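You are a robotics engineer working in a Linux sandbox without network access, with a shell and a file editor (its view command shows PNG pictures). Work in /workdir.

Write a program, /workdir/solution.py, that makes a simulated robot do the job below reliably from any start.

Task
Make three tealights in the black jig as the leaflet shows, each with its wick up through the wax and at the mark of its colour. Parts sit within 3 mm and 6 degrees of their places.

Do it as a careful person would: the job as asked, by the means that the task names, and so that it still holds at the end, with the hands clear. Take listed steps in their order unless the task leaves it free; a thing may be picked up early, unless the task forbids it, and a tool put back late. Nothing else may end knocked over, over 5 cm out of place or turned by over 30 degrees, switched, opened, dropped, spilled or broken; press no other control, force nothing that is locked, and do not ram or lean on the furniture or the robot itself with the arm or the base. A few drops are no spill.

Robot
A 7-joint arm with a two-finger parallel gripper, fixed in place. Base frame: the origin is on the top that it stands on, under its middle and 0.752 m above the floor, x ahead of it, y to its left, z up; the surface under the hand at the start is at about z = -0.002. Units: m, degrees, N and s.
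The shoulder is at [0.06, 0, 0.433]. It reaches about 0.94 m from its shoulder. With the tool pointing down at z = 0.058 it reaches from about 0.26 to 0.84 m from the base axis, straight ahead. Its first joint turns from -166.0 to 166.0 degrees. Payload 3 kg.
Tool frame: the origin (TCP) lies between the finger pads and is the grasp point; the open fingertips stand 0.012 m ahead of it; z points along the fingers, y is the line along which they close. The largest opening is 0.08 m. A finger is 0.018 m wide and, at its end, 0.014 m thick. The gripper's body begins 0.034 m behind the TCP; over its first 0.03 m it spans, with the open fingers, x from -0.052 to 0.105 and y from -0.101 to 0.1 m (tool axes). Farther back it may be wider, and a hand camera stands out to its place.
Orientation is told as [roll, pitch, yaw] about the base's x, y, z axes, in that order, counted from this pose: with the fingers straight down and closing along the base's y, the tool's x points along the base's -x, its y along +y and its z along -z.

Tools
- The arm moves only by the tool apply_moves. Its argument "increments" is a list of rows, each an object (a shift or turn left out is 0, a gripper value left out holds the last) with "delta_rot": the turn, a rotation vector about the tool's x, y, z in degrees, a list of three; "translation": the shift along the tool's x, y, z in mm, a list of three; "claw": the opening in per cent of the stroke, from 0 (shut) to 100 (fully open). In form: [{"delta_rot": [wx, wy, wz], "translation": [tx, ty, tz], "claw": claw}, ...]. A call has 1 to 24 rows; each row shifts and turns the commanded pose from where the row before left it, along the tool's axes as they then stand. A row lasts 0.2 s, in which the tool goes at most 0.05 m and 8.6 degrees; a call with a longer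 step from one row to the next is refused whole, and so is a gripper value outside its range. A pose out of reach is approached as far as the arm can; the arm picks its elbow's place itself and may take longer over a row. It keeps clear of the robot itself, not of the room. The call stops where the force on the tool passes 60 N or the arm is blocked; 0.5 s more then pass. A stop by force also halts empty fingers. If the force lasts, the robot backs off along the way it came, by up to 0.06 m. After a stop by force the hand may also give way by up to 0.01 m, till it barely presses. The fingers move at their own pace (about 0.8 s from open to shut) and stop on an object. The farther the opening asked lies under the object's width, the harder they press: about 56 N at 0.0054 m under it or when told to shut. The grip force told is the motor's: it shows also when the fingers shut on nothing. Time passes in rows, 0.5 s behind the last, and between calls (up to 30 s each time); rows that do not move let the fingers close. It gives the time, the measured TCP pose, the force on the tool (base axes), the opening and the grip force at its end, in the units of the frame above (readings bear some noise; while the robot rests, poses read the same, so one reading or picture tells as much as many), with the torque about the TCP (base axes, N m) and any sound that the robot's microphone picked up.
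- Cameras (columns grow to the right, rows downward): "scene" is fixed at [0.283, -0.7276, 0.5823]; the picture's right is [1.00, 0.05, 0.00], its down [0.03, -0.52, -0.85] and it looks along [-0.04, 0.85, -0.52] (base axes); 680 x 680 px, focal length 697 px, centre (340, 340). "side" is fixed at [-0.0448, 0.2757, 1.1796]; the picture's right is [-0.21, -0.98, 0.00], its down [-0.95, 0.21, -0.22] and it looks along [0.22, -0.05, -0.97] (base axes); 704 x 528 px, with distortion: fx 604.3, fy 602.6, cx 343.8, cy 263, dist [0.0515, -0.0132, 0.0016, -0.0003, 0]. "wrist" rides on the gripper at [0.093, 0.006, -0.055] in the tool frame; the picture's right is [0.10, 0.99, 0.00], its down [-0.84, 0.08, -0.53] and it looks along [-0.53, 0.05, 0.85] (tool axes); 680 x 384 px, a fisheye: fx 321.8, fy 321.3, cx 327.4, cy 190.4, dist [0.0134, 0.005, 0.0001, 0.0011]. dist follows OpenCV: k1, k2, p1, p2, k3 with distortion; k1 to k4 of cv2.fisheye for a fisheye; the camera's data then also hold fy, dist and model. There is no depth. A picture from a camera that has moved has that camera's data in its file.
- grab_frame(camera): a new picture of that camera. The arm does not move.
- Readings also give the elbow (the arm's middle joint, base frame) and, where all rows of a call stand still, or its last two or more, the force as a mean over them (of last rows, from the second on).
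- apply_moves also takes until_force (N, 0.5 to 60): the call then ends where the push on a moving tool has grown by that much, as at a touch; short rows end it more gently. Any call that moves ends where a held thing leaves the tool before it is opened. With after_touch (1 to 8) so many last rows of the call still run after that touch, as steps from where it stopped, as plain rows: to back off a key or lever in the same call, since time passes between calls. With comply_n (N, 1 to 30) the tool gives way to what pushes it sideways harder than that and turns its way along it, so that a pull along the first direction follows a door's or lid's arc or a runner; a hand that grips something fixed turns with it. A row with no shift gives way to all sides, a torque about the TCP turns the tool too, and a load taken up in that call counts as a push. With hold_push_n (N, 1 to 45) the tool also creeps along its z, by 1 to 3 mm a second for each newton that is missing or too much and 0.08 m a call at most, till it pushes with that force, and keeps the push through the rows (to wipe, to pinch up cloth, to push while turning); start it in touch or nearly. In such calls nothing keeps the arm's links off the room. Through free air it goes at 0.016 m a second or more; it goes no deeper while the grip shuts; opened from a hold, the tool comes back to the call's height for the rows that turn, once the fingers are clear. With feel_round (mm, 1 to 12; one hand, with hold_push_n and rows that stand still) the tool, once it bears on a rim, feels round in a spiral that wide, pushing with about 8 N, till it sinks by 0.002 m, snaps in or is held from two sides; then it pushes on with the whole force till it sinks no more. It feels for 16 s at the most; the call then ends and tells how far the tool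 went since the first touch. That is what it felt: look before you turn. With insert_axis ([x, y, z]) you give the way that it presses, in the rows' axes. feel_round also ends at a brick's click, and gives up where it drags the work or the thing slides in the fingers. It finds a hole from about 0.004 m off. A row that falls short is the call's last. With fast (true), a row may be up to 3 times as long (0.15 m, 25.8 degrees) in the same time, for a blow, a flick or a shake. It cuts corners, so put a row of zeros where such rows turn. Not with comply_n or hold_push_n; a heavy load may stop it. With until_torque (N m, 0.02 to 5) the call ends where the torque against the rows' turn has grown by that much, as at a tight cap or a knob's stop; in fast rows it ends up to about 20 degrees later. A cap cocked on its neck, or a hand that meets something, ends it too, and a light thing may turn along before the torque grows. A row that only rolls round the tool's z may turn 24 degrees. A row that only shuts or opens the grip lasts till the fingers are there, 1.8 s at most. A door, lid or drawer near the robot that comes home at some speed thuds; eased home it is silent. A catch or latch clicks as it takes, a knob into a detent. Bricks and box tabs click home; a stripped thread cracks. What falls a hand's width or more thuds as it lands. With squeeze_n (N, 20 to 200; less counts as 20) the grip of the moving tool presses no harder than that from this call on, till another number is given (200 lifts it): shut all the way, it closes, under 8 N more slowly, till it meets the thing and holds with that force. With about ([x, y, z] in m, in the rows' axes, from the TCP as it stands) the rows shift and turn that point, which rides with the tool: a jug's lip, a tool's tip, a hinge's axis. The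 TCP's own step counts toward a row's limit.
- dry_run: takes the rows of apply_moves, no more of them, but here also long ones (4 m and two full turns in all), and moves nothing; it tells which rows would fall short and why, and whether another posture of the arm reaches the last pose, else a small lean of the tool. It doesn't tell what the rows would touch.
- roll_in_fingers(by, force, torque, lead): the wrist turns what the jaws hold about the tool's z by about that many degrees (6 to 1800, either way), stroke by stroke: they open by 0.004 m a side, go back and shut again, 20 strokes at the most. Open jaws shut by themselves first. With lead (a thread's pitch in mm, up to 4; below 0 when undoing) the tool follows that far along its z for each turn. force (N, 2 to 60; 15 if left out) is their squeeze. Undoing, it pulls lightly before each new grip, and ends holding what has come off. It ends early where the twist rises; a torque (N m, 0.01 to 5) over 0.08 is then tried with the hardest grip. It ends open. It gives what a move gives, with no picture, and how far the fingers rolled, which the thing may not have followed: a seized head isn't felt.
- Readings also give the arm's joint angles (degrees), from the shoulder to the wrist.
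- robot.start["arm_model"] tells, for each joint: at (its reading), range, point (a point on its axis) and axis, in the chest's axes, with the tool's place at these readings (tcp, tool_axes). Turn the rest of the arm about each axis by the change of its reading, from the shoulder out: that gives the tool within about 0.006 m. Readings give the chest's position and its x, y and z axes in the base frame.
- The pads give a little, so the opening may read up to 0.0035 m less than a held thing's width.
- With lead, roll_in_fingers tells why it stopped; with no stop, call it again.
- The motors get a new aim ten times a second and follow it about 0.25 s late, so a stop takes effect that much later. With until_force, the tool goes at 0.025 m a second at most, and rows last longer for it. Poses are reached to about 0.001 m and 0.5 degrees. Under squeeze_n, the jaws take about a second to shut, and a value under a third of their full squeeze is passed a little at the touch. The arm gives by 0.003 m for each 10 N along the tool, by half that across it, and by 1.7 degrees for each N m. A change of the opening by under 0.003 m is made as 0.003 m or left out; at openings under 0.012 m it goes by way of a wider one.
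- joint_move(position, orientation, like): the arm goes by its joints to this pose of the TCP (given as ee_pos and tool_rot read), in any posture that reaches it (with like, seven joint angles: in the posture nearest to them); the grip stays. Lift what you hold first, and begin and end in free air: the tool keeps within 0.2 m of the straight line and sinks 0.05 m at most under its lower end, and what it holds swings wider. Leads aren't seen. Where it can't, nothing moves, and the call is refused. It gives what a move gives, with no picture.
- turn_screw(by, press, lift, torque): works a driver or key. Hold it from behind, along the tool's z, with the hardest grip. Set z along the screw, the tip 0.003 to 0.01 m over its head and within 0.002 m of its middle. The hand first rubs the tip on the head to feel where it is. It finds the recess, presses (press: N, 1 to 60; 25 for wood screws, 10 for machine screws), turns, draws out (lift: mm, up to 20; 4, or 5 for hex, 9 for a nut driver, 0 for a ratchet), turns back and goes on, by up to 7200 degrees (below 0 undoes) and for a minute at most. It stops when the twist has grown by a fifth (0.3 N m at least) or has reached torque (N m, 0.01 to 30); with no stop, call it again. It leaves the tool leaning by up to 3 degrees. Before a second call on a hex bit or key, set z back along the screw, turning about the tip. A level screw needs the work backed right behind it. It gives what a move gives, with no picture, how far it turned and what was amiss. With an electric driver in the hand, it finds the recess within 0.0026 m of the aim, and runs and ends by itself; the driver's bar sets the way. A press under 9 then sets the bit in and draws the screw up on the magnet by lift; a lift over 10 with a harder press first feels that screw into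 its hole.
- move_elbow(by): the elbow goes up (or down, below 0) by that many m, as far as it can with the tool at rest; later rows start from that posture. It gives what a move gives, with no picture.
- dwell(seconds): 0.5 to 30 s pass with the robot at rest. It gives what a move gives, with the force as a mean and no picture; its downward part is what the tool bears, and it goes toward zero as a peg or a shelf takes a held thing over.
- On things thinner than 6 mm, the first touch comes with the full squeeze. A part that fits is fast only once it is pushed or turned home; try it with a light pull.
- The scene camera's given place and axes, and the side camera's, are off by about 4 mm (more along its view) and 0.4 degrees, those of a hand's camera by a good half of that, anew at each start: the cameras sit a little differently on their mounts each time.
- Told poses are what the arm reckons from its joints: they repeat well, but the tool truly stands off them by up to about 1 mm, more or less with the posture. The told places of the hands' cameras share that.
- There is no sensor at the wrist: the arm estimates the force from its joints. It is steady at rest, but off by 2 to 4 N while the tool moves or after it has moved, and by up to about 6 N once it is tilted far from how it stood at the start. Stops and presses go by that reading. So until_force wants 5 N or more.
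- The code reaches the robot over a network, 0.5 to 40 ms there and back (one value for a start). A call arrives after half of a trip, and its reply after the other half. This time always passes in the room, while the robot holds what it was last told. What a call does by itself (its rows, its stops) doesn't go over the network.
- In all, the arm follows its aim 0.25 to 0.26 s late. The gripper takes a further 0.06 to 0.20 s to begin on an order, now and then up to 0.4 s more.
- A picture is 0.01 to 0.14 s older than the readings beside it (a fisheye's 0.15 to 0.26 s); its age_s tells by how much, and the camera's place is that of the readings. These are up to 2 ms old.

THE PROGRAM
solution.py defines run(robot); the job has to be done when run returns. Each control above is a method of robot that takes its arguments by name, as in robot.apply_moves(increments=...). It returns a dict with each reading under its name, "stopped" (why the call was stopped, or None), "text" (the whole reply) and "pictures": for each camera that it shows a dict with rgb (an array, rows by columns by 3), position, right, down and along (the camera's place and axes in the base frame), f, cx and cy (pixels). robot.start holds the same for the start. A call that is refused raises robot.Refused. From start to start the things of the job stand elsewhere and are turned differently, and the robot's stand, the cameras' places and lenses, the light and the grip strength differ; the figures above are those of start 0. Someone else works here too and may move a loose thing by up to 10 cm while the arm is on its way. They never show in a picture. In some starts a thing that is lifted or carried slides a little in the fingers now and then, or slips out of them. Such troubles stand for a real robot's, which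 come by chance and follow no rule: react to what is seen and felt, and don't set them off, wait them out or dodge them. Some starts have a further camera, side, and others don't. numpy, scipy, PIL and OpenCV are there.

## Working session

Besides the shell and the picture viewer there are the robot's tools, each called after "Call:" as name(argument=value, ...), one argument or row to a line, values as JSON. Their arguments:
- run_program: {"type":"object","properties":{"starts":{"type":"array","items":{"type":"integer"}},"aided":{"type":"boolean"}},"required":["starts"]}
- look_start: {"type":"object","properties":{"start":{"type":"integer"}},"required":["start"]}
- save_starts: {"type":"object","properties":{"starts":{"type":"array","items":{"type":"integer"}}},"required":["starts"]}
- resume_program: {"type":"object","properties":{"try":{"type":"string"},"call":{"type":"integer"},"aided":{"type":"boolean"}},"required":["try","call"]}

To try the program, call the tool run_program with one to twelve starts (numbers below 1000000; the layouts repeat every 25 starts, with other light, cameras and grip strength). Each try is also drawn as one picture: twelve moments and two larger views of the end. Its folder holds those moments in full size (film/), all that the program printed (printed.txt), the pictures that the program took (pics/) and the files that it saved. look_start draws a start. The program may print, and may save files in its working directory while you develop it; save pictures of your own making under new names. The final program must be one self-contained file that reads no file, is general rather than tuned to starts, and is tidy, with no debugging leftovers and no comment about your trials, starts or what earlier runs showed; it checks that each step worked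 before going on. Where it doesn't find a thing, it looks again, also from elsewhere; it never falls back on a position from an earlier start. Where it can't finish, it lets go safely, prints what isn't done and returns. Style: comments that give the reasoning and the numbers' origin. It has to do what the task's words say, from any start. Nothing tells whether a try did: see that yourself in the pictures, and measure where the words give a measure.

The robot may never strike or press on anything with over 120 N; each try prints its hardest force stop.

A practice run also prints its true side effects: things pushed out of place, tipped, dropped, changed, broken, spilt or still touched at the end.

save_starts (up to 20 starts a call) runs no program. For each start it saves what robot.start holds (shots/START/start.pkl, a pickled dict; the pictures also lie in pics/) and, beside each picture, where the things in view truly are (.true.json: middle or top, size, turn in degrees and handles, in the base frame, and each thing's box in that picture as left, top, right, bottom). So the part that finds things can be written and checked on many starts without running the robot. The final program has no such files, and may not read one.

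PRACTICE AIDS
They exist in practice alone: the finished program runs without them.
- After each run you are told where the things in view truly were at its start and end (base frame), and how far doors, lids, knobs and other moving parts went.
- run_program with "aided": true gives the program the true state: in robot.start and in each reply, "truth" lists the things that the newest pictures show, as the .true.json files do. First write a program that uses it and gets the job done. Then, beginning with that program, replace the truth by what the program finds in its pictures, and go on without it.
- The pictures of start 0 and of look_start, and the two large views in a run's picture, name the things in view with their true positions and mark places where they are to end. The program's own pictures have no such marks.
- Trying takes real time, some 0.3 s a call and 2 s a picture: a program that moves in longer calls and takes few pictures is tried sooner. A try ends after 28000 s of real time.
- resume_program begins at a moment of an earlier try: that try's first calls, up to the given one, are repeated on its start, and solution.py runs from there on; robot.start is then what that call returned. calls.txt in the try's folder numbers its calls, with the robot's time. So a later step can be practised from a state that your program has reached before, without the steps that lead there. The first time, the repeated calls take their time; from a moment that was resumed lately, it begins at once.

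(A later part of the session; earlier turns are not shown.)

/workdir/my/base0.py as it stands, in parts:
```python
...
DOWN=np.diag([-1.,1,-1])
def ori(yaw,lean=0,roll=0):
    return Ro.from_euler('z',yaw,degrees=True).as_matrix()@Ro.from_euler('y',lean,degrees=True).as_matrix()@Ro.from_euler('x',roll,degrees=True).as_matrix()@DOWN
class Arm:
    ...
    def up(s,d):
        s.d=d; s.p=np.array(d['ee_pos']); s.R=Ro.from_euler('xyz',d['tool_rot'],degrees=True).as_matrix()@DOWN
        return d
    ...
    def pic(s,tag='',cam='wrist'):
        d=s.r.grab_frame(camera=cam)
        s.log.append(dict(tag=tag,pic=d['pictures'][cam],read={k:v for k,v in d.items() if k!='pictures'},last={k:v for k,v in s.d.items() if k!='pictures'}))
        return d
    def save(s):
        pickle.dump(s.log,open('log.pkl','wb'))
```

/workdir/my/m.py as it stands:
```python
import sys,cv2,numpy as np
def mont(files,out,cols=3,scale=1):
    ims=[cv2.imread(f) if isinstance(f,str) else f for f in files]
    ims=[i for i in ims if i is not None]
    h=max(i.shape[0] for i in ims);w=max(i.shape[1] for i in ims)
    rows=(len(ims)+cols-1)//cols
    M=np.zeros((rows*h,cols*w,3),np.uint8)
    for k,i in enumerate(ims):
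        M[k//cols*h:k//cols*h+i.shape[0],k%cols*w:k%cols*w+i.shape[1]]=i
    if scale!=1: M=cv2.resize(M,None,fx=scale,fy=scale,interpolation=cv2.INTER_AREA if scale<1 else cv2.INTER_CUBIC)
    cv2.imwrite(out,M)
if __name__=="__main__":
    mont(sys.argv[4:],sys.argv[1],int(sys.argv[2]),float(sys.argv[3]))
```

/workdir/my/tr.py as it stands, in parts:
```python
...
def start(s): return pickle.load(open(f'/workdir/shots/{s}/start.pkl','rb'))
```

View /workdir/my/a.png

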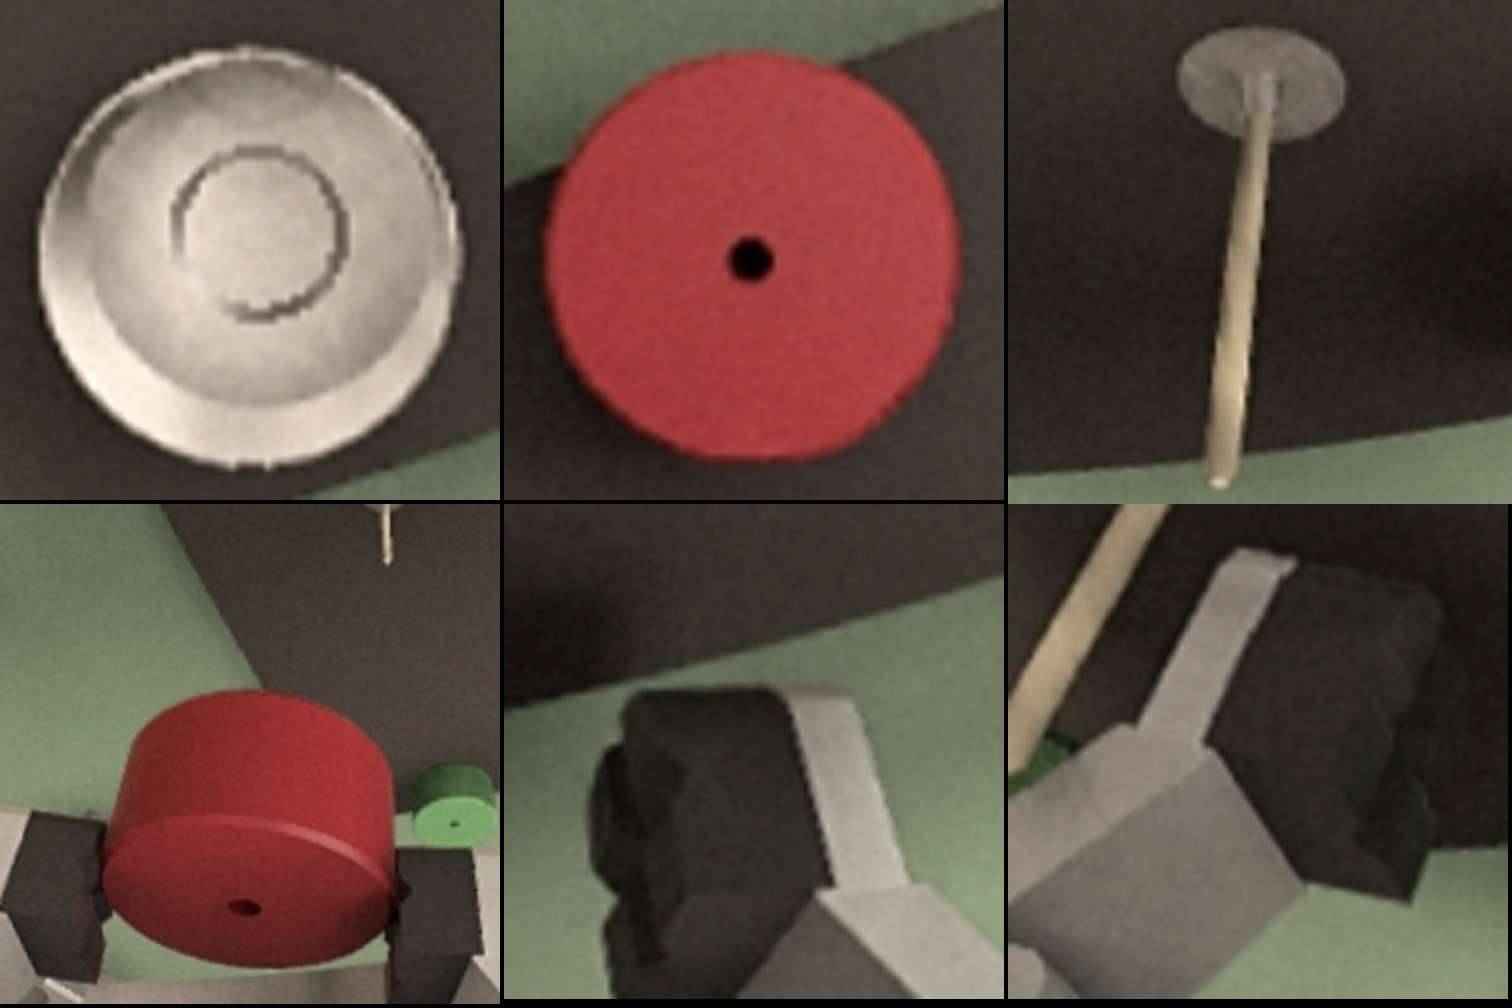

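View /workdir/my/b.png

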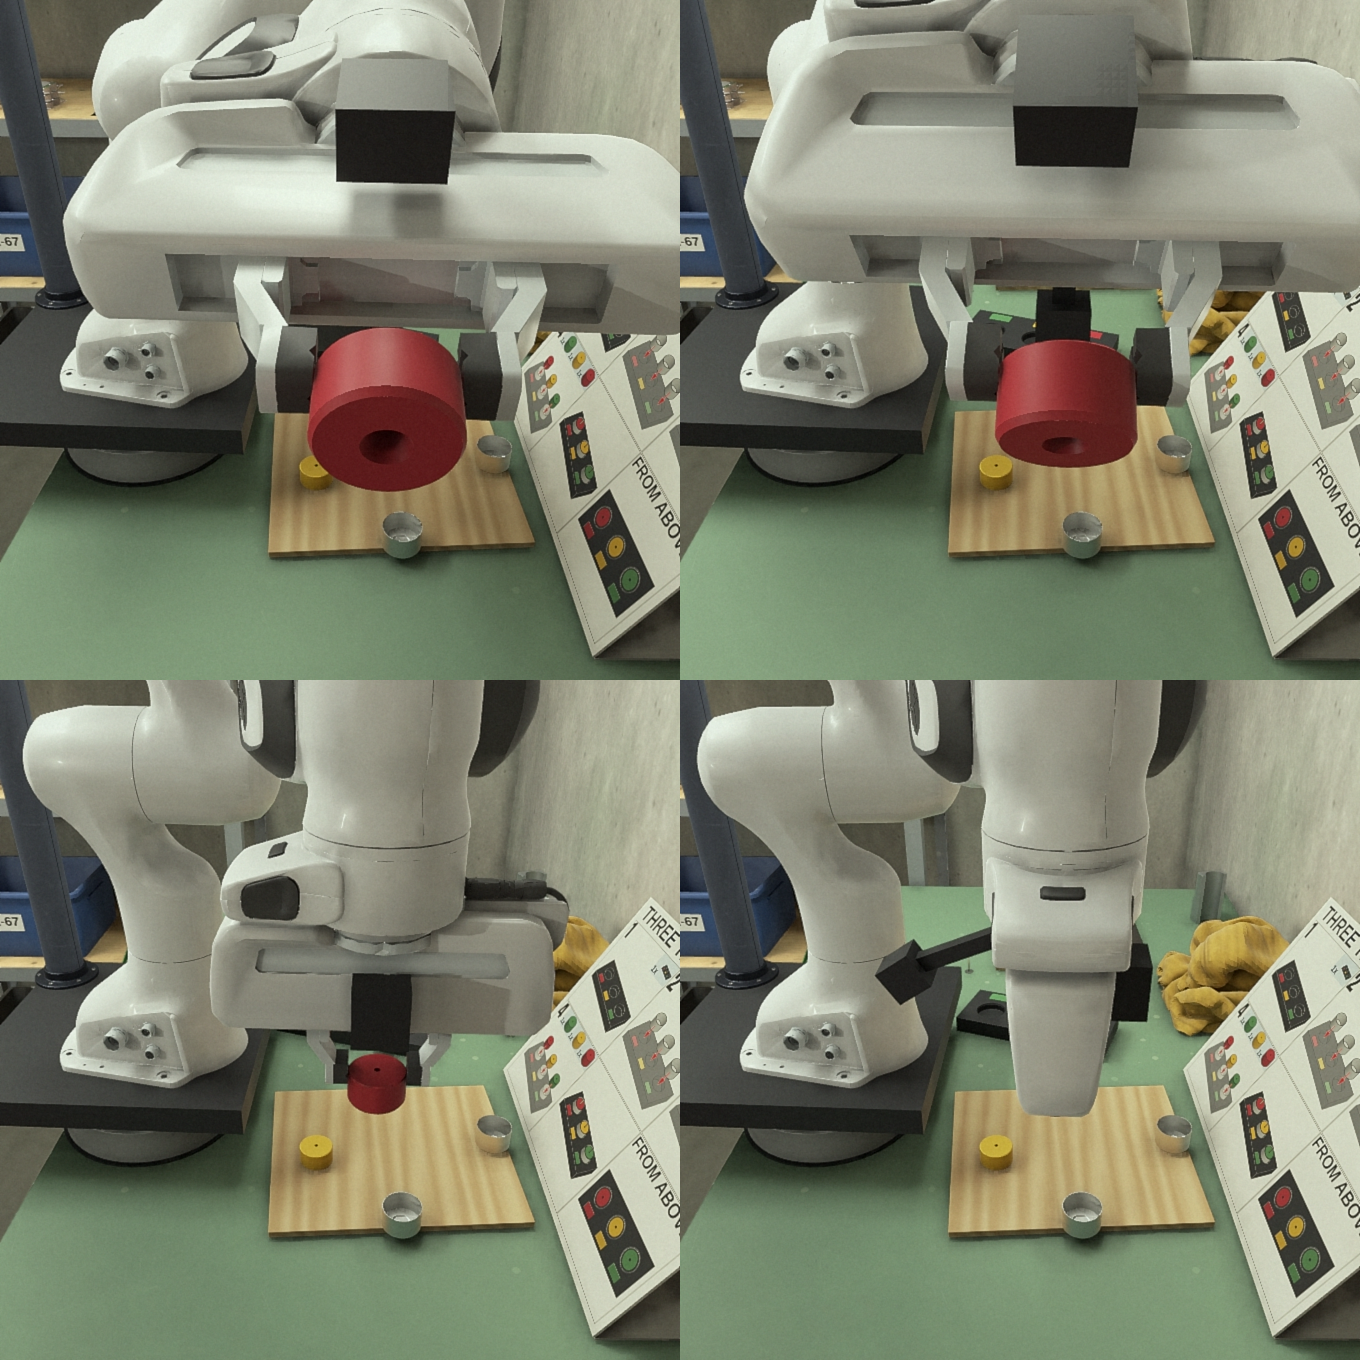

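```bash
cd /workdir; cat > my/cam.py <<'E'
import numpy as np, cv2
class View:
    def __init__(s,p):
        s.rgb=p['rgb']; s.o=np.array(p['position'],float)
        R=np.array([p['right'],p['down'],p['along']],float).T
        u,_,v=np.linalg.svd(R); s.R=u@v
        s.f=np.array([p['f'],p.get('fy',p['f'])]); s.c=np.array([p['cx'],p['cy']]); s.model=p.get('model'); s.k=p.get('dist')
    def project(s,P):
        q=(np.asarray(P,float)-s.o)@s.R
        if s.model=='fisheye':
            r=np.hypot(q[...,0],q[...,1])+1e-12; t=np.arctan2(r,q[...,2]); t2=t*t;k=s.k
            xy=q[...,:2]*(t*(1+t2*(k[0]+t2*(k[1]+t2*(k[2]+t2*k[3]))))/r)[...,None]
        else:
            xy=q[...,:2]/np.maximum(q[...,2:],1e-3)
            if s.k is not None:
                k=s.k;x,y=xy[...,0],xy[...,1];r2=x*x+y*y;g=1+r2*(k[0]+r2*(k[1]+r2*k[4]))
                xy=np.stack([x*g+2*k[2]*x*y+k[3]*(r2+2*x*x),y*g+k[2]*(r2+2*y*y)+2*k[3]*x*y],-1)
        return xy*s.f+s.c
    def ortho(s,c,half,res,yaw=0):
        a=np.arange(-half[0],half[0],res);b=np.arange(half[1],-half[1],-res)
        A,B=np.meshgrid(a,b);y=np.radians(yaw)
        P=np.stack([c[0]+A*np.cos(y)-B*np.sin(y),c[1]+A*np.sin(y)+B*np.cos(y),A*0+c[2]],-1)
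        uv=s.project(P).astype(np.float32)
        return cv2.remap(s.rgb,uv[...,0],uv[...,1],cv2.INTER_CUBIC)[...,::-1].copy()
def grid(im,step,res,half):
    for k in range(-100,100):
        x=int(round((half[0]+k*step)/res));y=int(round((half[1]-k*step)/res))
        col=(255,255,0) if k==0 else (255,120,0) if k%5==0 else (130,60,0)
        if 0<=x<im.shape[1]: im[::3,x]=col
        if 0<=y<im.shape[0]: im[y,::3]=col
    return im
E
python3 -c "
import sys;sys.path.insert(0,'my')
from m import *;from cam import *;from tr import *
L=pickle.load(open('runs/003_start0/log.pkl','rb'))
v=View(L[1]['pic'])
im=v.ortho([.264,.207,.025],(.13,.06),.0002,163)
im=(255*(im/255.)**.6).astype(np.uint8)
cv2.imwrite('my/a.png',grid(im,.01,.0002,(.13,.06)))
ims=[]
for s in [0,3,4,7]:
  for c in ['side','scene']:
    v=View(start(s)['pictures'][c]); ims.append(grid(v.ortho([0,0,.1],(.25,.25),.001),.05,.001,(.25,.25)))
mont(ims,'my/b.png',4,0.9)
"
```

```text
(no output)
```

View /workdir/my/a.png

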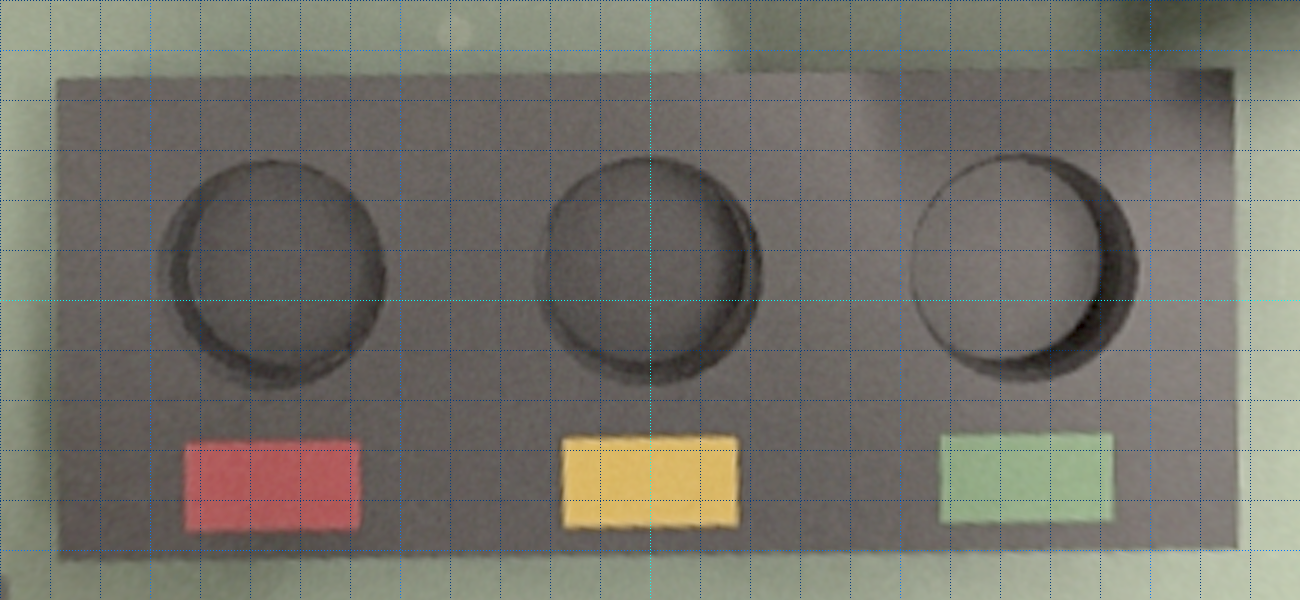

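View /workdir/my/b.png

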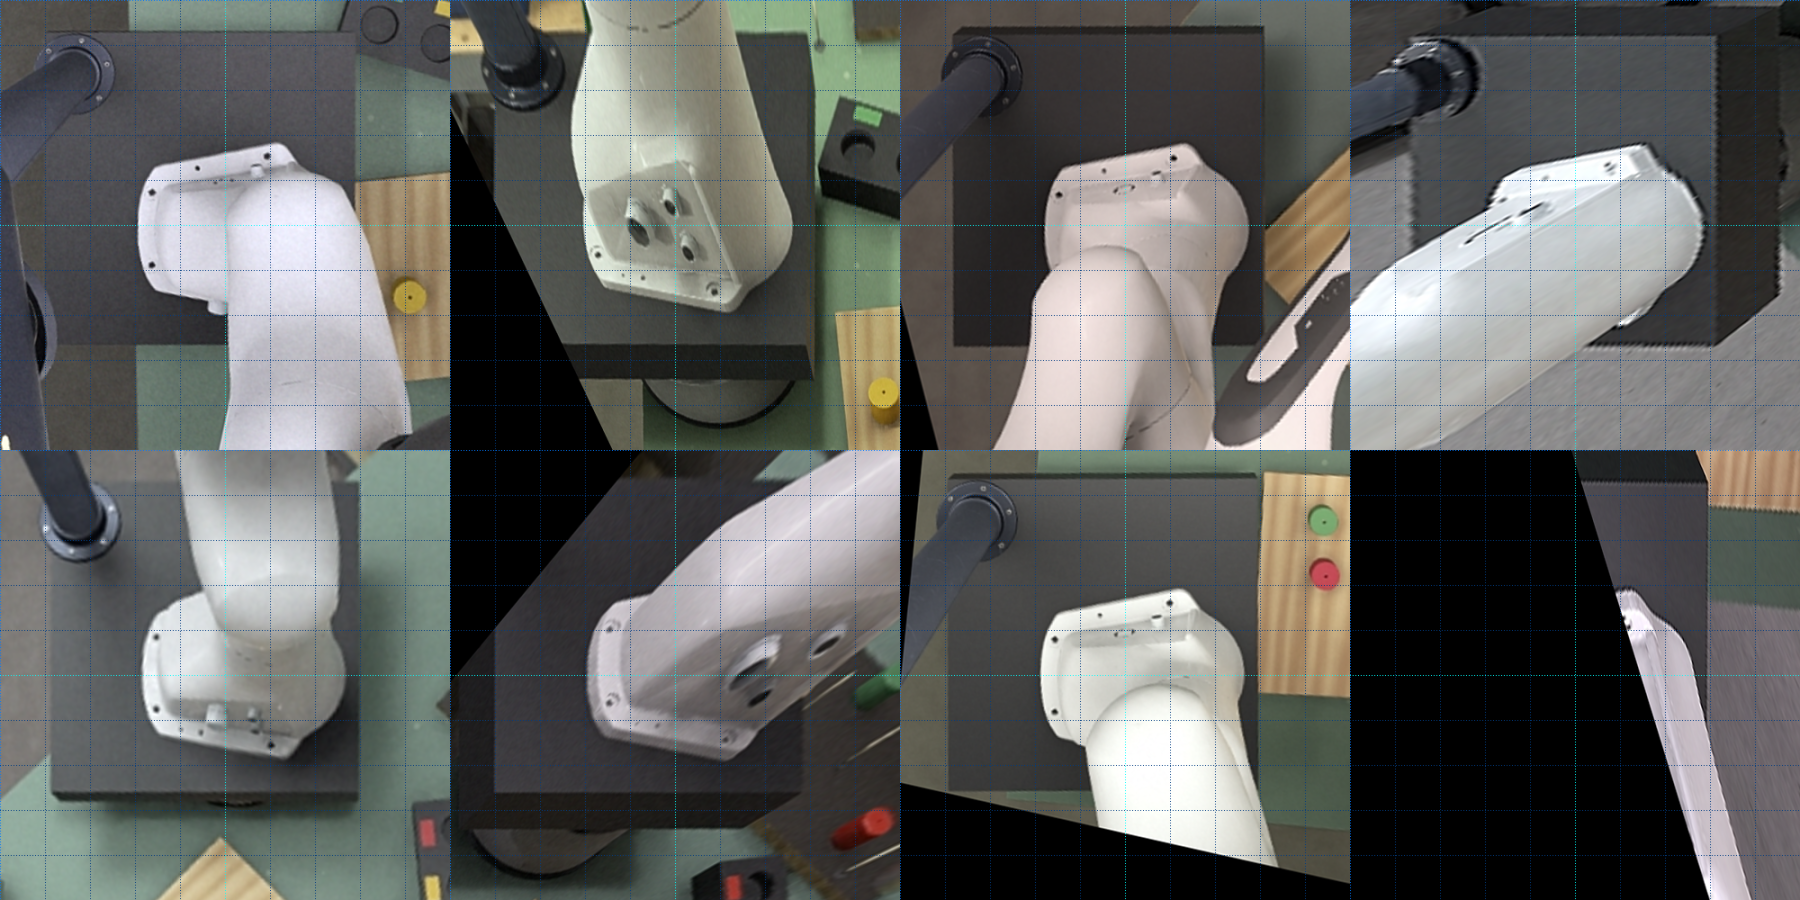

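```bash
cd /workdir; cat > my/kin.py <<'E'
import numpy as np
from scipy.spatial.transform import Rotation
class Kinematics:
    def __init__(self, start):
        model = start["arm_model"]
        chest, axes = np.array(start["chest position"]), np.array(start["chest axes"])
        self.zero = np.radians(model["at"])
        self.low, self.high = np.radians(model["range"]).T
        self.points = chest + np.array(model["point"]) @ axes
        self.axes = np.array(model["axis"]) @ axes
        self.axes/=np.linalg.norm(self.axes,axis=1)[:,None]
        self.tcp = chest + np.array(model["tcp"]) @ axes
        self.tool = (np.array(model["tool_axes"]) @ axes).T
    def forward(self, q):
        R = np.tile(np.eye(3), (len(q), 1, 1)); t = np.zeros((len(q), 3))
        points, axes = [], []
        for j in range(7):
            points.append(R @ self.points[j] + t); axes.append(R @ self.axes[j])
            K=np.cross(np.eye(3),self.axes[j]); a=(q[:,j]-self.zero[j])[:,None,None]
            R = R @ (np.eye(3)+np.sin(a)*K+(1-np.cos(a))*(K@K))
            t = points[-1] - R @ self.points[j]
        return R @ self.tcp + t, R @ self.tool, np.stack(points, 1), np.stack(axes, 1)
    def solve(self, p, R, q, rounds=60, margin=np.radians(4)):
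        q=q.copy()
        for k in range(rounds):
            at,Rat,points,axes=self.forward(q)
            err=np.hstack([p-at,0.3*Rotation.from_matrix(R@Rat.transpose(0,2,1)).as_rotvec()])
            J=np.concatenate([np.cross(axes,at[:,None]-points),0.3*axes],2)
            g=(J@err[...,None])[...,0]
            J=J*~(((q<=self.low+margin)&(g<0))|((q>=self.high-margin)&(g>0)))[...,None]
            step=(J@np.linalg.solve(J.transpose(0,2,1)@J+3e-4*np.eye(6),err[...,None]))[...,0]
            step*=np.minimum(1,0.3/(np.abs(step).max(1)+1e-9))[:,None]
            q=np.clip(q+step,self.low+margin,self.high-margin)
        return q,np.linalg.norm(err,axis=1)<5e-4
E
cat > my/t1.py <<'E'
import sys,time;sys.path.insert(0,'my')
from kin import *;from tr import *;from base0 import ori
np.set_printoptions(linewidth=200,suppress=True)
K=Kinematics(start(10))
rng=np.random.default_rng(0)
for P in [(.198,.018,.035),(.235,.0,.035),(.30,0,.035),(.887,0,.035)]:
  print(P)
  for yaw in [0,90,180]:
    for rl in ([-40,-30,-20,-10,0] if P[0]<.5 else [0,10,15,20,30]):
        R=Rotation.from_euler('y',-rl,degrees=True).as_matrix()@ori(yaw)
        q0=np.radians([0,30,0,140,0,20,-yaw])+rng.normal(size=(100,7))*[.5,.2,.5,.1,1.3,.3,1.3]
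        q,ok=K.solve(np.array(P),R,q0)
        q=np.degrees(q[ok])
        if len(q): print('  ',yaw,rl,ok.sum(),np.round(q[np.argmin(np.abs(q[:,2])+np.abs(q[:,4]))]),np.round(q[np.argmax(np.minimum(q-np.degrees(K.low),np.degrees(K.high)-q).min(1))]))
        else: print('  ',yaw,rl,'-')
E
python3 my/t1.py
```

```text
(0.198, 0.018, 0.035)
   0 -40 84 [ -0.  36.   3. 163.   0.  21.   3.] [ 88.  66. -45. 156.  83.  72. -49.]
   0 -30 96 [  0.  36.   3. 169.  -1.   5.   4.] [ 78.  51. -37. 161.  88.  49. -53.]
   0 -20 95 [ 11.  41. -17. 170. -47. -13.  40.] [   2.   45.   12.  148.  145.   -8. -133.]
   0 -10 32 [  39.   40.   -8.  159.  134.   15. -103.] [  25.   40.   -2.  156.  144.    9. -121.]
   0 0 40 [  54.   41.  -18.  163.  152.   25. -113.] [  53.   40.  -17.  163.  153.   24. -115.]
   90 -40 92 [ -1.  36.   3. 163.  -0.  21. -87.] [-69.  57.  39. 156. -74.  56. -38.]
   90 -30 94 [  0.  36.   3. 169.  -1.   5. -86.] [  63.   44.  -28.  161.   83.   37. -142.]
   90 -20 87 [ 11.  41. -17. 170. -47. -13. -49.] [   4.   43.   16.  155.  115.   -5. -187.]
   90 -10 38 [  39.   40.   -8.  159.  134.   15. -193.] [ -21.   40.    5.  157. -141.   10.   36.]
   90 0 29 [ -40.   41.   18.  163. -152.   25.   38.] [ -38.   40.   17.  163. -153.   24.   40.]
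   180 -40 91 [   0.   36.    3.  163.    1.   21. -178.] [ -62.   52.   35.  157.  -70.   49. -130.]
   180 -30 97 [   1.   36.    3.  169.    0.    5. -177.] [ -50.   44.   25.  161.  -79.   31. -123.]
   180 -20 47 [  11.   41.  -17.  170.  -47.  -13. -139.] [   1.   44.  -12.  154. -120.   -6.  -70.]
   180 -10 18 [ 29.  40.  -3. 157. 141.  10.  65.] [ -17.   40.    4.  156. -145.    9.  -48.]
   180 0 31 [ -39.   41.   18.  163. -152.   25.  -52.] [ -39.   41.   17.  163. -152.   25.  -51.]
(0.235, 0.0, 0.035)
   0 -40 92 [ -0.  35.   0. 158.  -0.  26.   0.] [ 69.  56. -41. 152.  69.  57. -47.]
   0 -30 95 [ -0.  34.   0. 164.  -1.  12.   1.] [ 66.  50. -37. 157.  78.  44. -52.]
   0 -20 98 [  0.  35.  -1. 170.  -2.  -5.   1.] [  -8.   46.   16.  144.  139.  -15. -132.]
   0 -10 91 [ 20.  45. -25. 170. -40. -27.  36.] [  14.   40.    1.  152.  139.    3. -124.]
   0 0 35 [  41.   39.  -17.  158.  147.   20. -120.] [  40.   39.  -16.  158.  147.   19. -122.]
   90 -40 90 [  1.  35.  -0. 158.   1.  26. -91.] [  59.   50.  -35.  153.   62.   49. -133.]
   90 -30 91 [  0.  34.   0. 164.   0.  12. -90.] [-52.  43.  27. 158. -70.  33. -42.]
   90 -20 91 [  0.  35.  -0. 170.  -1.  -5. -89.] [  36.   38.  -11.  160.   86.   16. -153.]
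   90 -10 96 [ 20.  45. -25. 170. -40. -28. -54.] [ -17.   39.   -0.  153. -134.    4.   27.]
   90 0 39 [ -40.   39.   16.  158. -147.   19.   32.] [ -39.   39.   16.  158. -148.   19.   33.]
   180 -40 86 [  -0.   35.    0.  158.   -0.   26. -180.] [ -49.   45.   29.  154.  -54.   42. -142.]
   180 -30 94 [   1.   34.   -0.  164.    2.   12. -181.] [ -41.   39.   20.  159.  -63.   27. -136.]
   180 -20 97 [  -0.   35.    1.  170.    2.   -5. -181.] [ -56.   43.   26.  160.  -92.   28. -116.]
   180 -10 50 [  20.   45.  -25.  170.  -40.  -28. -144.] [ -13.   40.   -2.  151. -140.    2.  -54.]
   180 0 16 [ -41.   39.   17.  158. -147.   20.  -59.] [ -38.   39.   16.  158. -148.   19.  -57.]
(0.3, 0, 0.035)
   0 -40 85 [  0.  36.  -0. 148.   0.  36.  -0.] [ 55.  51. -38. 144.  53.  53. -37.]
   0 -30 83 [ -1.  34.   0. 155.  -1.  21.   1.] [ 60.  49. -39. 149.  66.  45. -45.]
   0 -20 92 [  0.  33.   0. 161.   1.   6.  -0.] [-48.  41.  27. 154. -73.  26.  52.]
   0 -10 98 [  0.  36.  -0. 166.  -1. -11.   1.] [  -2.   41.   15.  146.  117.   -9. -106.]
   0 0 29 [  34.   39.  -14.  151.  134.   13. -111.] [  27.   38.  -10.  149.  139.    9. -121.]
   90 -40 90 [  0.  36.  -0. 148.   0.  36. -90.] [-63.  56.  44. 143. -59.  60. -49.]
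   90 -30 90 [ -0.  34.   0. 155.  -1.  21. -89.] [-62.  50.  40. 149. -67.  46. -44.]
   90 -20 92 [ -0.  33.   0. 161.  -0.   6. -90.] [  56.   44.  -32.  153.   78.   32. -144.]
   90 -10 94 [  0.  36.   0. 166.  -0. -11. -90.] [   1.   40.  -15.  149. -105.   -8.    3.]
   90 0 28 [ -33.   39.   14.  151. -134.   12.   22.] [ -28.   38.   10.  149. -138.   10.   29.]
   180 -40 86 [   0.   36.   -0.  148.    0.   36. -180.] [ -64.   58.   44.  143.  -61.   61. -138.]
   180 -30 89 [  -1.   34.    0.  155.   -1.   21. -179.] [ -49.   43.   31.  150.  -57.   37. -140.]
   180 -20 98 [  -0.   33.    0.  161.   -1.    6. -180.] [ -50.   42.   29.  154.  -75.   28. -128.]
   180 -10 95 [  -0.   36.    0.  166.    0.  -11. -180.] [   1.   40.  -15.  148. -108.   -8.  -84.]
   180 0 21 [ -35.   39.   15.  151. -133.   13.  -69.] [ -27.   38.   10.  149. -139.    9.  -59.]
(0.887, 0, 0.035)
   0 0 -
   0 10 -
   0 15 -
   0 20 87 [-0. 86.  0. 42. -0. 32.  0.] [-0. 86.  0. 42. -0. 32.  0.]
   0 30 90 [ 0. 82. -0. 55.  0. 13. -0.] [ 0. 82. -0. 55.  0. 13. -0.]
   90 0 -
   90 10 -
   90 15 -
   90 20 93 [  0.  86.  -1.  42.   1.  32. -91.] [  0.  86.  -1.  42.   1.  32. -91.]
   90 30 83 [  0.  82.  -0.  55.   0.  13. -90.] [  0.  82.  -0.  55.   0.  13. -90.]
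   180 0 -
   180 10 -
   180 15 -
   180 20 93 [  -0.   86.    0.   42.   -1.   32. -180.] [  -0.   86.    0.   42.   -1.   32. -180.]
   180 30 90 [  -0.   82.    0.   55.   -0.   13. -180.] [  -0.   82.    0.   55.   -0.   13. -180.]
```

```bash
cd /workdir; cat my/base0.py my/kin.py > solution.py; cat >> solution.py <<'E'
def run(robot):
    a=Arm(robot); K=Kinematics(robot.start)
    T=robot.start['truth']
    J=[t for t in T if 'jig' in t['name']][0]; s=J['size'][0]/.22
    Rj=Ro.from_euler('z',J['yaw'],degrees=True).as_matrix()
    top=J['foot_top_z'][1]
    pk=[np.array([*J['centre'][:2],top])+Rj@[x*s,.008*s,0] for x in (-.07,0,.07)]
    def jm(p,R):
        az=np.degrees(np.arctan2(p[1],p[0]-.06)); yaw=np.degrees(np.arctan2(-R[0,1],R[1,1]))
        q,ok=K.solve(np.array(p),R,np.radians([[az,30,0,130,0,20,(az-yaw+225)%360-225]]))
        t0=a.d['clock']
        d=a.up(robot.joint_move(position=list(map(float,p)),orientation=list(Ro.from_matrix(R@DOWN).as_euler('xyz',degrees=True)),like=list(np.degrees(q[0]))))
        print('jm %.1fs'%(d['clock']-t0),np.round((a.p-p)*1000,1),np.round(Ro.from_matrix(a.R@R.T).as_rotvec(degrees=True),2),np.round(d['joint angles']-np.degrees(q[0])),d['stopped'])
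        a.p=np.array(p);a.R=R
    def go(p,R,**kw):
        w=Ro.from_matrix(a.R.T@R).as_rotvec()
        n=int(max(1,np.ceil(np.linalg.norm(p-a.p)/.015)))
        d=a.up(robot.apply_moves(increments=[dict(translation=list(a.R.T@(p-a.p)/n*1000))]*n,**kw))
        print('  go',np.round((a.p-p)*1000,1),np.round(Ro.from_matrix(a.R@R.T).as_rotvec(degrees=True),2),d['stopped'],d['contact_force'])
        e=a.p-p
        if not d['stopped']: a.p=np.array(p);a.R=R
        return e
    def fine(p,R):
        e=go(p,R)
        for k in range(3):
            if np.linalg.norm(e)<.0003: break
            c=a.p-e; e=go(c,R)+c-p
            print('     true err',np.round(e*1000,1))
        return a.p-p
    Z=np.array([0,0,1.])
    for name,H,grip,wid in [('candle cup',.024,.009,.039),('waxed',.040,.014,.003),('wax blank',.021,.008,.036)]:
        ts=[t for t in T if name in t['name'] and 'board' not in t['name']]
        if name=='wax blank': ts.sort(key=lambda t:'ryg'.index(t['name'][0]))
        for k,t in enumerate(ts):
            lean=[0,20,-20][k]
            c=np.array([*t['centre'][:2],t['foot_top_z'][1]])
            az=np.degrees(np.arctan2(c[1],c[0]-.06))
            r=np.hypot(c[1],c[0]-.06)
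            if r<.3: lean=20
            if r>.66 and lean>0: lean=0
            R=ori(az,lean)
            off=-grip*Z-R[:,2]*.012
            print(t['name'],t['centre'],lean)
            jm(c+off+.1*Z,R); a.grip(wid*s+.014)
            o=fine(c+off+.03*Z,R); a.pic('pre')
            fine(c+off,R)
            a.grip(0,squeeze_n=20); a.pic('grip')
            go(c+off+.1*Z,R); a.pic('lift')
            R=ori(15,lean);off=-grip*Z-R[:,2]*.012
            g=pk[k]+(H-.011)*s*Z+off
            jm(g+.1*Z,R)
            o=fine(g+.045*Z,R); a.pic('over')
            o=fine(g+(.014 if 'cup' in name else .008 if 'waxed' in name else .026)*Z,R); a.pic('near')
            go(g+o-.004*Z,R,until_force=5); a.pic('in')
            d=a.grip(wid*s+.010); print(d['text'].split('chest axes')[1][45:])
            go(g+.1*Z,R); a.pic('after')
    jm(pk[1]+.08*Z+[.04,0,0],ori(0,35));a.pic('end')
    a.save()
E
```

```text
(no output)
```

Call:
run_program(
  starts=[3],
  aided=true,
)

```text
start 3: the program ran to its end; ended at 250 s after 260 calls; force stops 4, the hardest at 123 N; side effects: none; picture: runs/004_start3/film.png
truly, at the start (base frame, m): wicking jig middle [0.493, 0.163, 0.01], turned 174.0 degrees; steel candle cup middle [0.309, -0.138, 0.02], turned 7.0 degrees; waxed wick middle [0.586, 0.453, 0.028], turned 113.0 degrees; red wax blank middle [0.621, 0.338, 0.019], turned -137.0 degrees; steel candle cup middle [0.28, -0.014, 0.02], turned -170.0 degrees; waxed wick middle [0.742, 0.287, 0.028], turned 116.0 degrees; yellow wax blank middle [0.68, 0.25, 0.019], turned -108.0 degrees; steel candle cup middle [0.319, -0.07, 0.02], turned 5.0 degrees; waxed wick middle [0.734, 0.245, 0.028], turned -121.0 degrees; green wax blank middle [0.69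, 0.503, 0.019], turned 97.0 degrees; wax blank board middle [0.301, -0.091, 0.003], turned -136.0 degrees
truly, at the end (base frame, m): wicking jig middle [0.329, -0.068, 0.042], turned 145.0 degrees; steel candle cup middle [0.38, -0.113, 0.055], turned 20.0 degrees; waxed wick middle [0.56, 0.149, 0.017], turned 88.0 degrees; red wax blank middle [0.56, 0.149, 0.008], turned -152.0 degrees; waxed wick middle [0.493, 0.156, 0.017], turned 118.0 degrees; yellow wax blank middle [0.493, 0.155, 0.008], turned -115.0 degrees; waxed wick middle [0.373, 0.126, 0.001], turned -36.0 degrees; green wax blank middle [0.423, 0.16, 0.008], turned 73.0 degrees; yellow t-shirt middle [0.781, 0.019, 0.043], its own corners (two of the hem, then the upper outer ends) [[0.733, 0.114, -0.001], [0.745, 0.08, -0.001], [0.681, 0.051, 0.028], [0.691, 0.061, 0.001]], the middle of its top edge [0.812, -0.035, 0.076], 12% lying open; cup and wick board middle [0.72, 0.377, 0.003], turned -142.0 degrees; wax blank board middle [0.301, -0.091, 0.003], turned -136.0 degrees; tealight leaflet middle [0.546, -0.241, 0.13], turned -129.0 degrees
1.3, -0.8, -0.6]
     true err [ 0.2  0.  -0.1]
  go [-0.1 -0.2 -0.7] [-0.03  0.1   0.1 ] None [0.6, -2.5, 0.5]
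  go [-0.2 -0.2 -0.2] [-0.03  0.1   0.1 ] None [1.7, -2.7, 0.7]
     true err [-0.1 -0.1  0.5]
  go [-0.3 -0.3  0.2] [-0.03  0.1   0.1 ] None [1.8, -2.4, 0.5]
     true err [-0.1 -0.1  0.4]
  go [-0.1 -0.2 -0.1] [-0.03  0.1   0.1 ] None [2.3, -3.1, 1.3]
     true err [ 0.2  0.1 -0.3]
  go [-0.5 -0.3 -1. ] [-0.03  0.1   0.1 ] None [0.6, -1.3, 1.3]
grip 0.04452727272727273 0.0444 0.0 [0.4, -0.3, 1.3]
0, 1.0]]
stops so far: 4, the hardest at 123 N
  go [-0.2 -0.2 -0.2] [-0.03  0.1   0.1 ] None [2.5, -1.4, -0.6]
green wax blank [0.69, 0.503, 0.019] -20
jm 2.8s [ 0.2 -0.   0.3] [ 0.09  0.2  -0.24] [-1.  0.  1. -0. -1.  0.  1.] None
grip 0.048527272727272724 0.0484 0.0 [-1.1, -1.2, 1.1]
  go [0.3 0.1 0.1] [ 0.09  0.2  -0.24] None [-1.2, -0.9, 0.8]
  go [ 0.5 -0.1  0.1] [ 0.09  0.2  -0.24] None [-0.7, -1.4, 0.3]
     true err [ 0.2 -0.1  0. ]
  go [ 0.  -0.4  0. ] [ 0.09  0.2  -0.24] None [-0.6, -0.7, 0.3]
  go [ 0.  -1.  -0.1] [ 0.09  0.2  -0.24] None [-0.2, -0.8, 0.3]
     true err [ 0.  -0.5 -0.1]
  go [ 0.3  0.1 -0.5] [ 0.09  0.2  -0.24] None [0.2, -0.5, 0.1]
     true err [ 0.3  1.1 -0.5]
  go [ 0.1 -0.2  0.3] [ 0.09  0.2  -0.24] None [1.0, -1.6, -1.7]
     true err [-0.2 -0.2  0.8]
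grip 0 0.0339 18.7 [0.8, -1.4, -1.8]
  go [-0.7  0.4 -1.3] [ 0.09  0.2  -0.24] None [-0.2, 1.5, -0.8]
jm 3.3s [-0.3  0.1 -0.4] [ 0.03 -0.1  -0.2 ] [ 0.  0. -0. -0. -0. -0.  0.] None
  go [ 0.6 -0.   1.3] [-0.19  0.36 -0.23] None [-0.7, 0.4, -0.3]
  go [ 1.2 -0.1  2.7] [-0.19  0.36 -0.23] None [-0.7, 0.5, -0.2]
     true err [ 0.5 -0.1  1.3]
  go [1.4 0.7 2.9] [-0.19  0.36 -0.23] None [-0.3, -0.4, 0.2]
     true err [0.2 0.9 0.2]
  go [1.  0.  3.1] [-0.19  0.36 -0.23] None [0.9, -1.7, 0.2]
     true err [-0.4 -0.7  0.2]
  go [ 0.4  0.1 17.1] [-0.19  0.36 -0.23] None [0.0, -2.9, 1.7]
  go [ 0.9  0.1 30.2] [-0.41  0.82 -0.17] None [0.5, -3.2, -0.5]
     true err [ 0.4 -0.  13. ]
  go [ 1.  -0.3 38.9] [-0.41  0.82 -0.17] None [-0.7, -0.5, -1.1]
     true err [ 0.1 -0.3  8.7]
  go [ 1.6 -0.4 42.4] [-0.73  1.26 -0.23] None [0.4, -1.3, 0.7]
     true err [ 0.6 -0.1  3.5]
  go [ 2.1  0.  68.9] [-0.73  1.26 -0.23] None [-1.2, -0.7, 0.6]
grip 0.04452727272727273 0.0447 0.1 [-1.3, -0.6, 0.6]
0, 1.0]]
stops so far: 4, the hardest at 123 N
  go [-0.9  0.5 -0.1] [-0.7   1.16 -0.23] None [0.6, -1.9, -0.9]
jm 2.8s [-0.1  0.1 -0.3] [ 0.16  0.2  -0.02] [ 0.  0. -0. -0.  0.  0. -0.] None
```

```bash
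cd /workdir; grep -v "true err" runs/004_start3/printed.txt | cut -c1-190 | head -75
```

```text
steel candle cup [0.309, -0.138, 0.02] 20
jm 2.1s [-0.9  0.1 -0.6] [ 0.05  0.09 -0.2 ] [ 0.  0. -0. -0.  0.  0.  0.] None
grip 0.05140454545454545 0.051 0.1 [1.8, 0.7, 1.6]
  go [ 0.7  0.1 -0.1] [ 0.02  0.22 -0.17] None [2.0, -1.9, -0.8]
  go [1.5 0.1 0.1] [-0.03  0.13 -0.17] None [1.8, -1.8, -1.0]
  go [1.  0.3 0.4] [-0.03  0.13 -0.17] None [2.6, -0.5, 0.2]
  go [0.4 0.6 0.6] [-0.03  0.13 -0.17] None [2.5, -0.6, 0.1]
  go [ 1.1  0.7 -0.4] [ 0.02  0.22 -0.17] None [-0.5, 0.5, 2.9]
  go [0.8 0.5 0.8] [ 0.05  0.09 -0.2 ] None [0.5, -0.8, 1.1]
  go [0.5 0.5 0.2] [-0.03  0.13 -0.17] None [0.6, -1.4, 2.1]
  go [ 0.2  0.5 -0.4] [-0.03  0.13 -0.17] None [0.4, -1.3, 2.2]
grip 0 0.0368 19.5 [0.6, -2.0, 0.9]
  go [ 0.2 -0.  -0.5] [-0.03  0.13 -0.17] None [1.1, -0.7, 1.2]
jm 2.1s [0.2 1.2 0.1] [-0.   0.   0.1] [-0.  0.  0. -0. -0. -0.  0.] None
  go [-0.1  0.2 -0.4] [ 0.03 -0.1   0.1 ] None [1.5, -0.9, 2.3]
  go [-0.2  0.4 -0.5] [ 0.03 -0.1   0.1 ] None [1.5, -1.0, 2.3]
  go [ 0.2 -0.   0.1] [ 0.05 -0.19  0.1 ] None [1.4, -0.8, 1.0]
  go [ 0.5 -0.1  2.9] [ 0.03 -0.1   0.1 ] stopped in row 2: the force on the tool changed by as much as was asked; the commanded pose now lies on the row's line, as far along as the tool got
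grip 0.047404545454545456 0.0478 0.0 [1.0, -0.5, 1.0]
0, 1.0]]
  go [-0.2 -0.1 -0.1] [ 0.05 -0.19  0.1 ] None [0.2, -1.4, -0.2]
steel candle cup [0.28, -0.014, 0.02] 20
jm 2.4s [0.2 0.5 0.1] [-0.02 -0.3   0.04] [-0. -1.  0.  2. -1. -2.  1.] None
grip 0.05140454545454545 0.0519 0.0 [0.8, -0.7, 1.2]
  go [ 0.  -0.3 -0.2] [ 0.09 -0.01  0.01] None [0.7, -1.5, 0.1]
  go [-0.3 -0.7 -0.4] [ 0.09 -0.01  0.01] None [0.8, -1.5, 0.1]
  go [-0.6 -1.  -0.4] [ 0.09 -0.01  0.01] None [0.8, -1.6, 0.1]
  go [-0.5 -0.3  0.3] [0.   0.   0.04] None [0.1, -2.9, 0.5]
  go [-0.4 -0.1  0. ] [ 0.09 -0.01  0.01] None [1.8, -1.6, 0.3]
  go [-0.9 -0.4  0.2] [ 0.09 -0.01  0.01] None [1.8, -1.6, 0.2]
  go [-0.3 -0.1  0.4] [ 0.09 -0.01  0.01] None [2.0, -1.4, -0.4]
  go [-0.5 -0.3  0.6] [ 0.09 -0.01  0.01] None [1.4, -1.7, -0.9]
grip 0 0.0 18.6 [1.5, -1.6, -1.1]
  go [-0.9  0.1 -1. ] [-0.1  -0.09  0.08] None [0.2, 0.6, 1.0]
jm 2.1s [-0.2  0.5 -0. ] [-0.23  0.15 -0.23] [ 0.  0. -0. -0. -0.  0.  0.] None
  go [0.2 0.3 0.1] [-0.12  0.07 -0.27] None [0.6, 0.0, 0.8]
  go [ 0.1 -0.3  0.2] [-0.09 -0.02 -0.27] None [0.7, -1.2, 1.8]
  go [-0.2 -0.3  0.3] [-0.12  0.07 -0.27] None [0.6, -1.4, 1.1]
  go [-0.2  0.4  0.2] [-0.12  0.07 -0.27] None [-0.8, 1.3, 1.2]
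  go [ 0.6 -0.5  0.3] [-0.09 -0.02 -0.27] None [-0.5, 1.5, 1.6]
  go [0.3 0.2 0.5] [-0.09 -0.02 -0.27] None [-0.5, 1.7, 0.9]
  go [0.1 0.9 0.7] [-0.09 -0.02 -0.27] None [-0.5, 1.8, 0.9]
  go [0.2 0.1 0.5] [-0.09 -0.02 -0.27] None [1.2, 0.4, -0.3]
grip 0.047404545454545456 0.0087 0.1 [0.9, 0.2, 0.3]
0, 1.0]]
  go [-0.8 -1.1 -2.3] [-0.12  0.07  0.03] None [0.7, 0.2, -5.2]
steel candle cup [0.319, -0.07, 0.02] 20
jm 1.7s [-0.5 -0.6 -1.3] [-0.17 -0.27  0.06] [ 0.  0. -0.  0. -0. -1.  0.] None
grip 0.05140454545454545 0.0087 0.2 [1.4, -0.8, -4.7]
  go [0.7 0.3 2. ] [-0.25  0.17  0.03] None [1.9, -1.6, 0.0]
  go [1. 0. 4.] [-0.18  0.05 -0.11] None [1.8, 1.5, 7.0]
  go [1.5 0.2 6. ] [-0.54  0.15 -0.07] None [1.4, -1.3, 12.0]
  go [2.3 0.1 7.9] [-0.54  0.15  0.13] None [0.1, 0.9, 16.2]
  go [ 1.6 -0.7 32.1] [-0.73  0.2   0.1 ] stopped in row 2: the force on the tool passed its limit at 110 N (the readings are from after the stop); the commanded pose is now the measured one
  go [ 3.6 -1.5 31.5] [-1.04 -0.24  0.26] stopped in row 3: the force on the tool passed its limit at 81 N (the readings are from after the stop); the commanded pose is now the measured one 
  go [ 3.7 -0.6 24.7] [-0.73 -0.53  0.33] stopped in row 3: the force on the tool passed its limit at 123 N (the readings are from after the stop); the commanded pose is now the measured one
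  go [ 5.8 -1.1 24.4] [-0.69 -1.47  0.42] stopped in row 2: the force on the tool passed its limit at 74 N (the readings are from after the stop); the commanded pose is now the measured one 
grip 0 0.0 14.1 [-0.4, -0.5, 7.1]
  go [-1.  -0.4 -0.4] [-0.52 -1.21  0.39] None [1.1, -1.3, -1.3]
jm 1.7s [0.1 0.5 0.2] [-0.23  0.14  0.27] [-0.  0.  0. -0. -1.  0.  0.] None
  go [ 0.3  0.1 -0.2] [-0.14  0.17  0.13] None [3.3, 0.1, 0.4]
  go [ 0.5  0.1 -0.2] [-0.12  0.07  0.13] None [3.1, 0.1, 0.4]
  go [-0.2 -0.1 -0.4] [-0.12  0.07  0.13] None [1.5, -1.8, 2.6]
  go [-0.5 -0.4 -0.6] [-0.12  0.07  0.13] None [1.8, -1.6, 2.5]
  go [ 0.2  0.2 -0.7] [-0.12  0.07  0.13] None [1.6, -2.0, 2.0]
  go [0.  0.1 0.3] [-0.12  0.07  0.13] None [2.0, -2.4, 2.1]
  go [ 0.1  0.2 -0.1] [-0.12  0.07  0.13] None [1.2, -1.3, 1.1]
grip 0.047404545454545456 0.0473 0.0 [0.9, -1.7, 1.1]
0, 1.0]]
stops so far: 4, the hardest at 123 N
  go [-0.4 -0.4  0.5] [-0.12  0.07  0.13] None [1.0, 0.1, 0.3]
waxed wick [0.586, 0.453, 0.028] 0
jm 2.2s [-0.4  0.  -0.5] [-0.08 -0.07  0.16] [-0.  0.  0.  0. -1. -0.  0.] None
grip 0.016877272727272727 0.0171 0.1 [-0.2, -1.0, 0.8]
  go [-0.3  0.3  0.9] [-0.01 -0.14  0.16] None [-0.4, -2.5, 0.8]
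```

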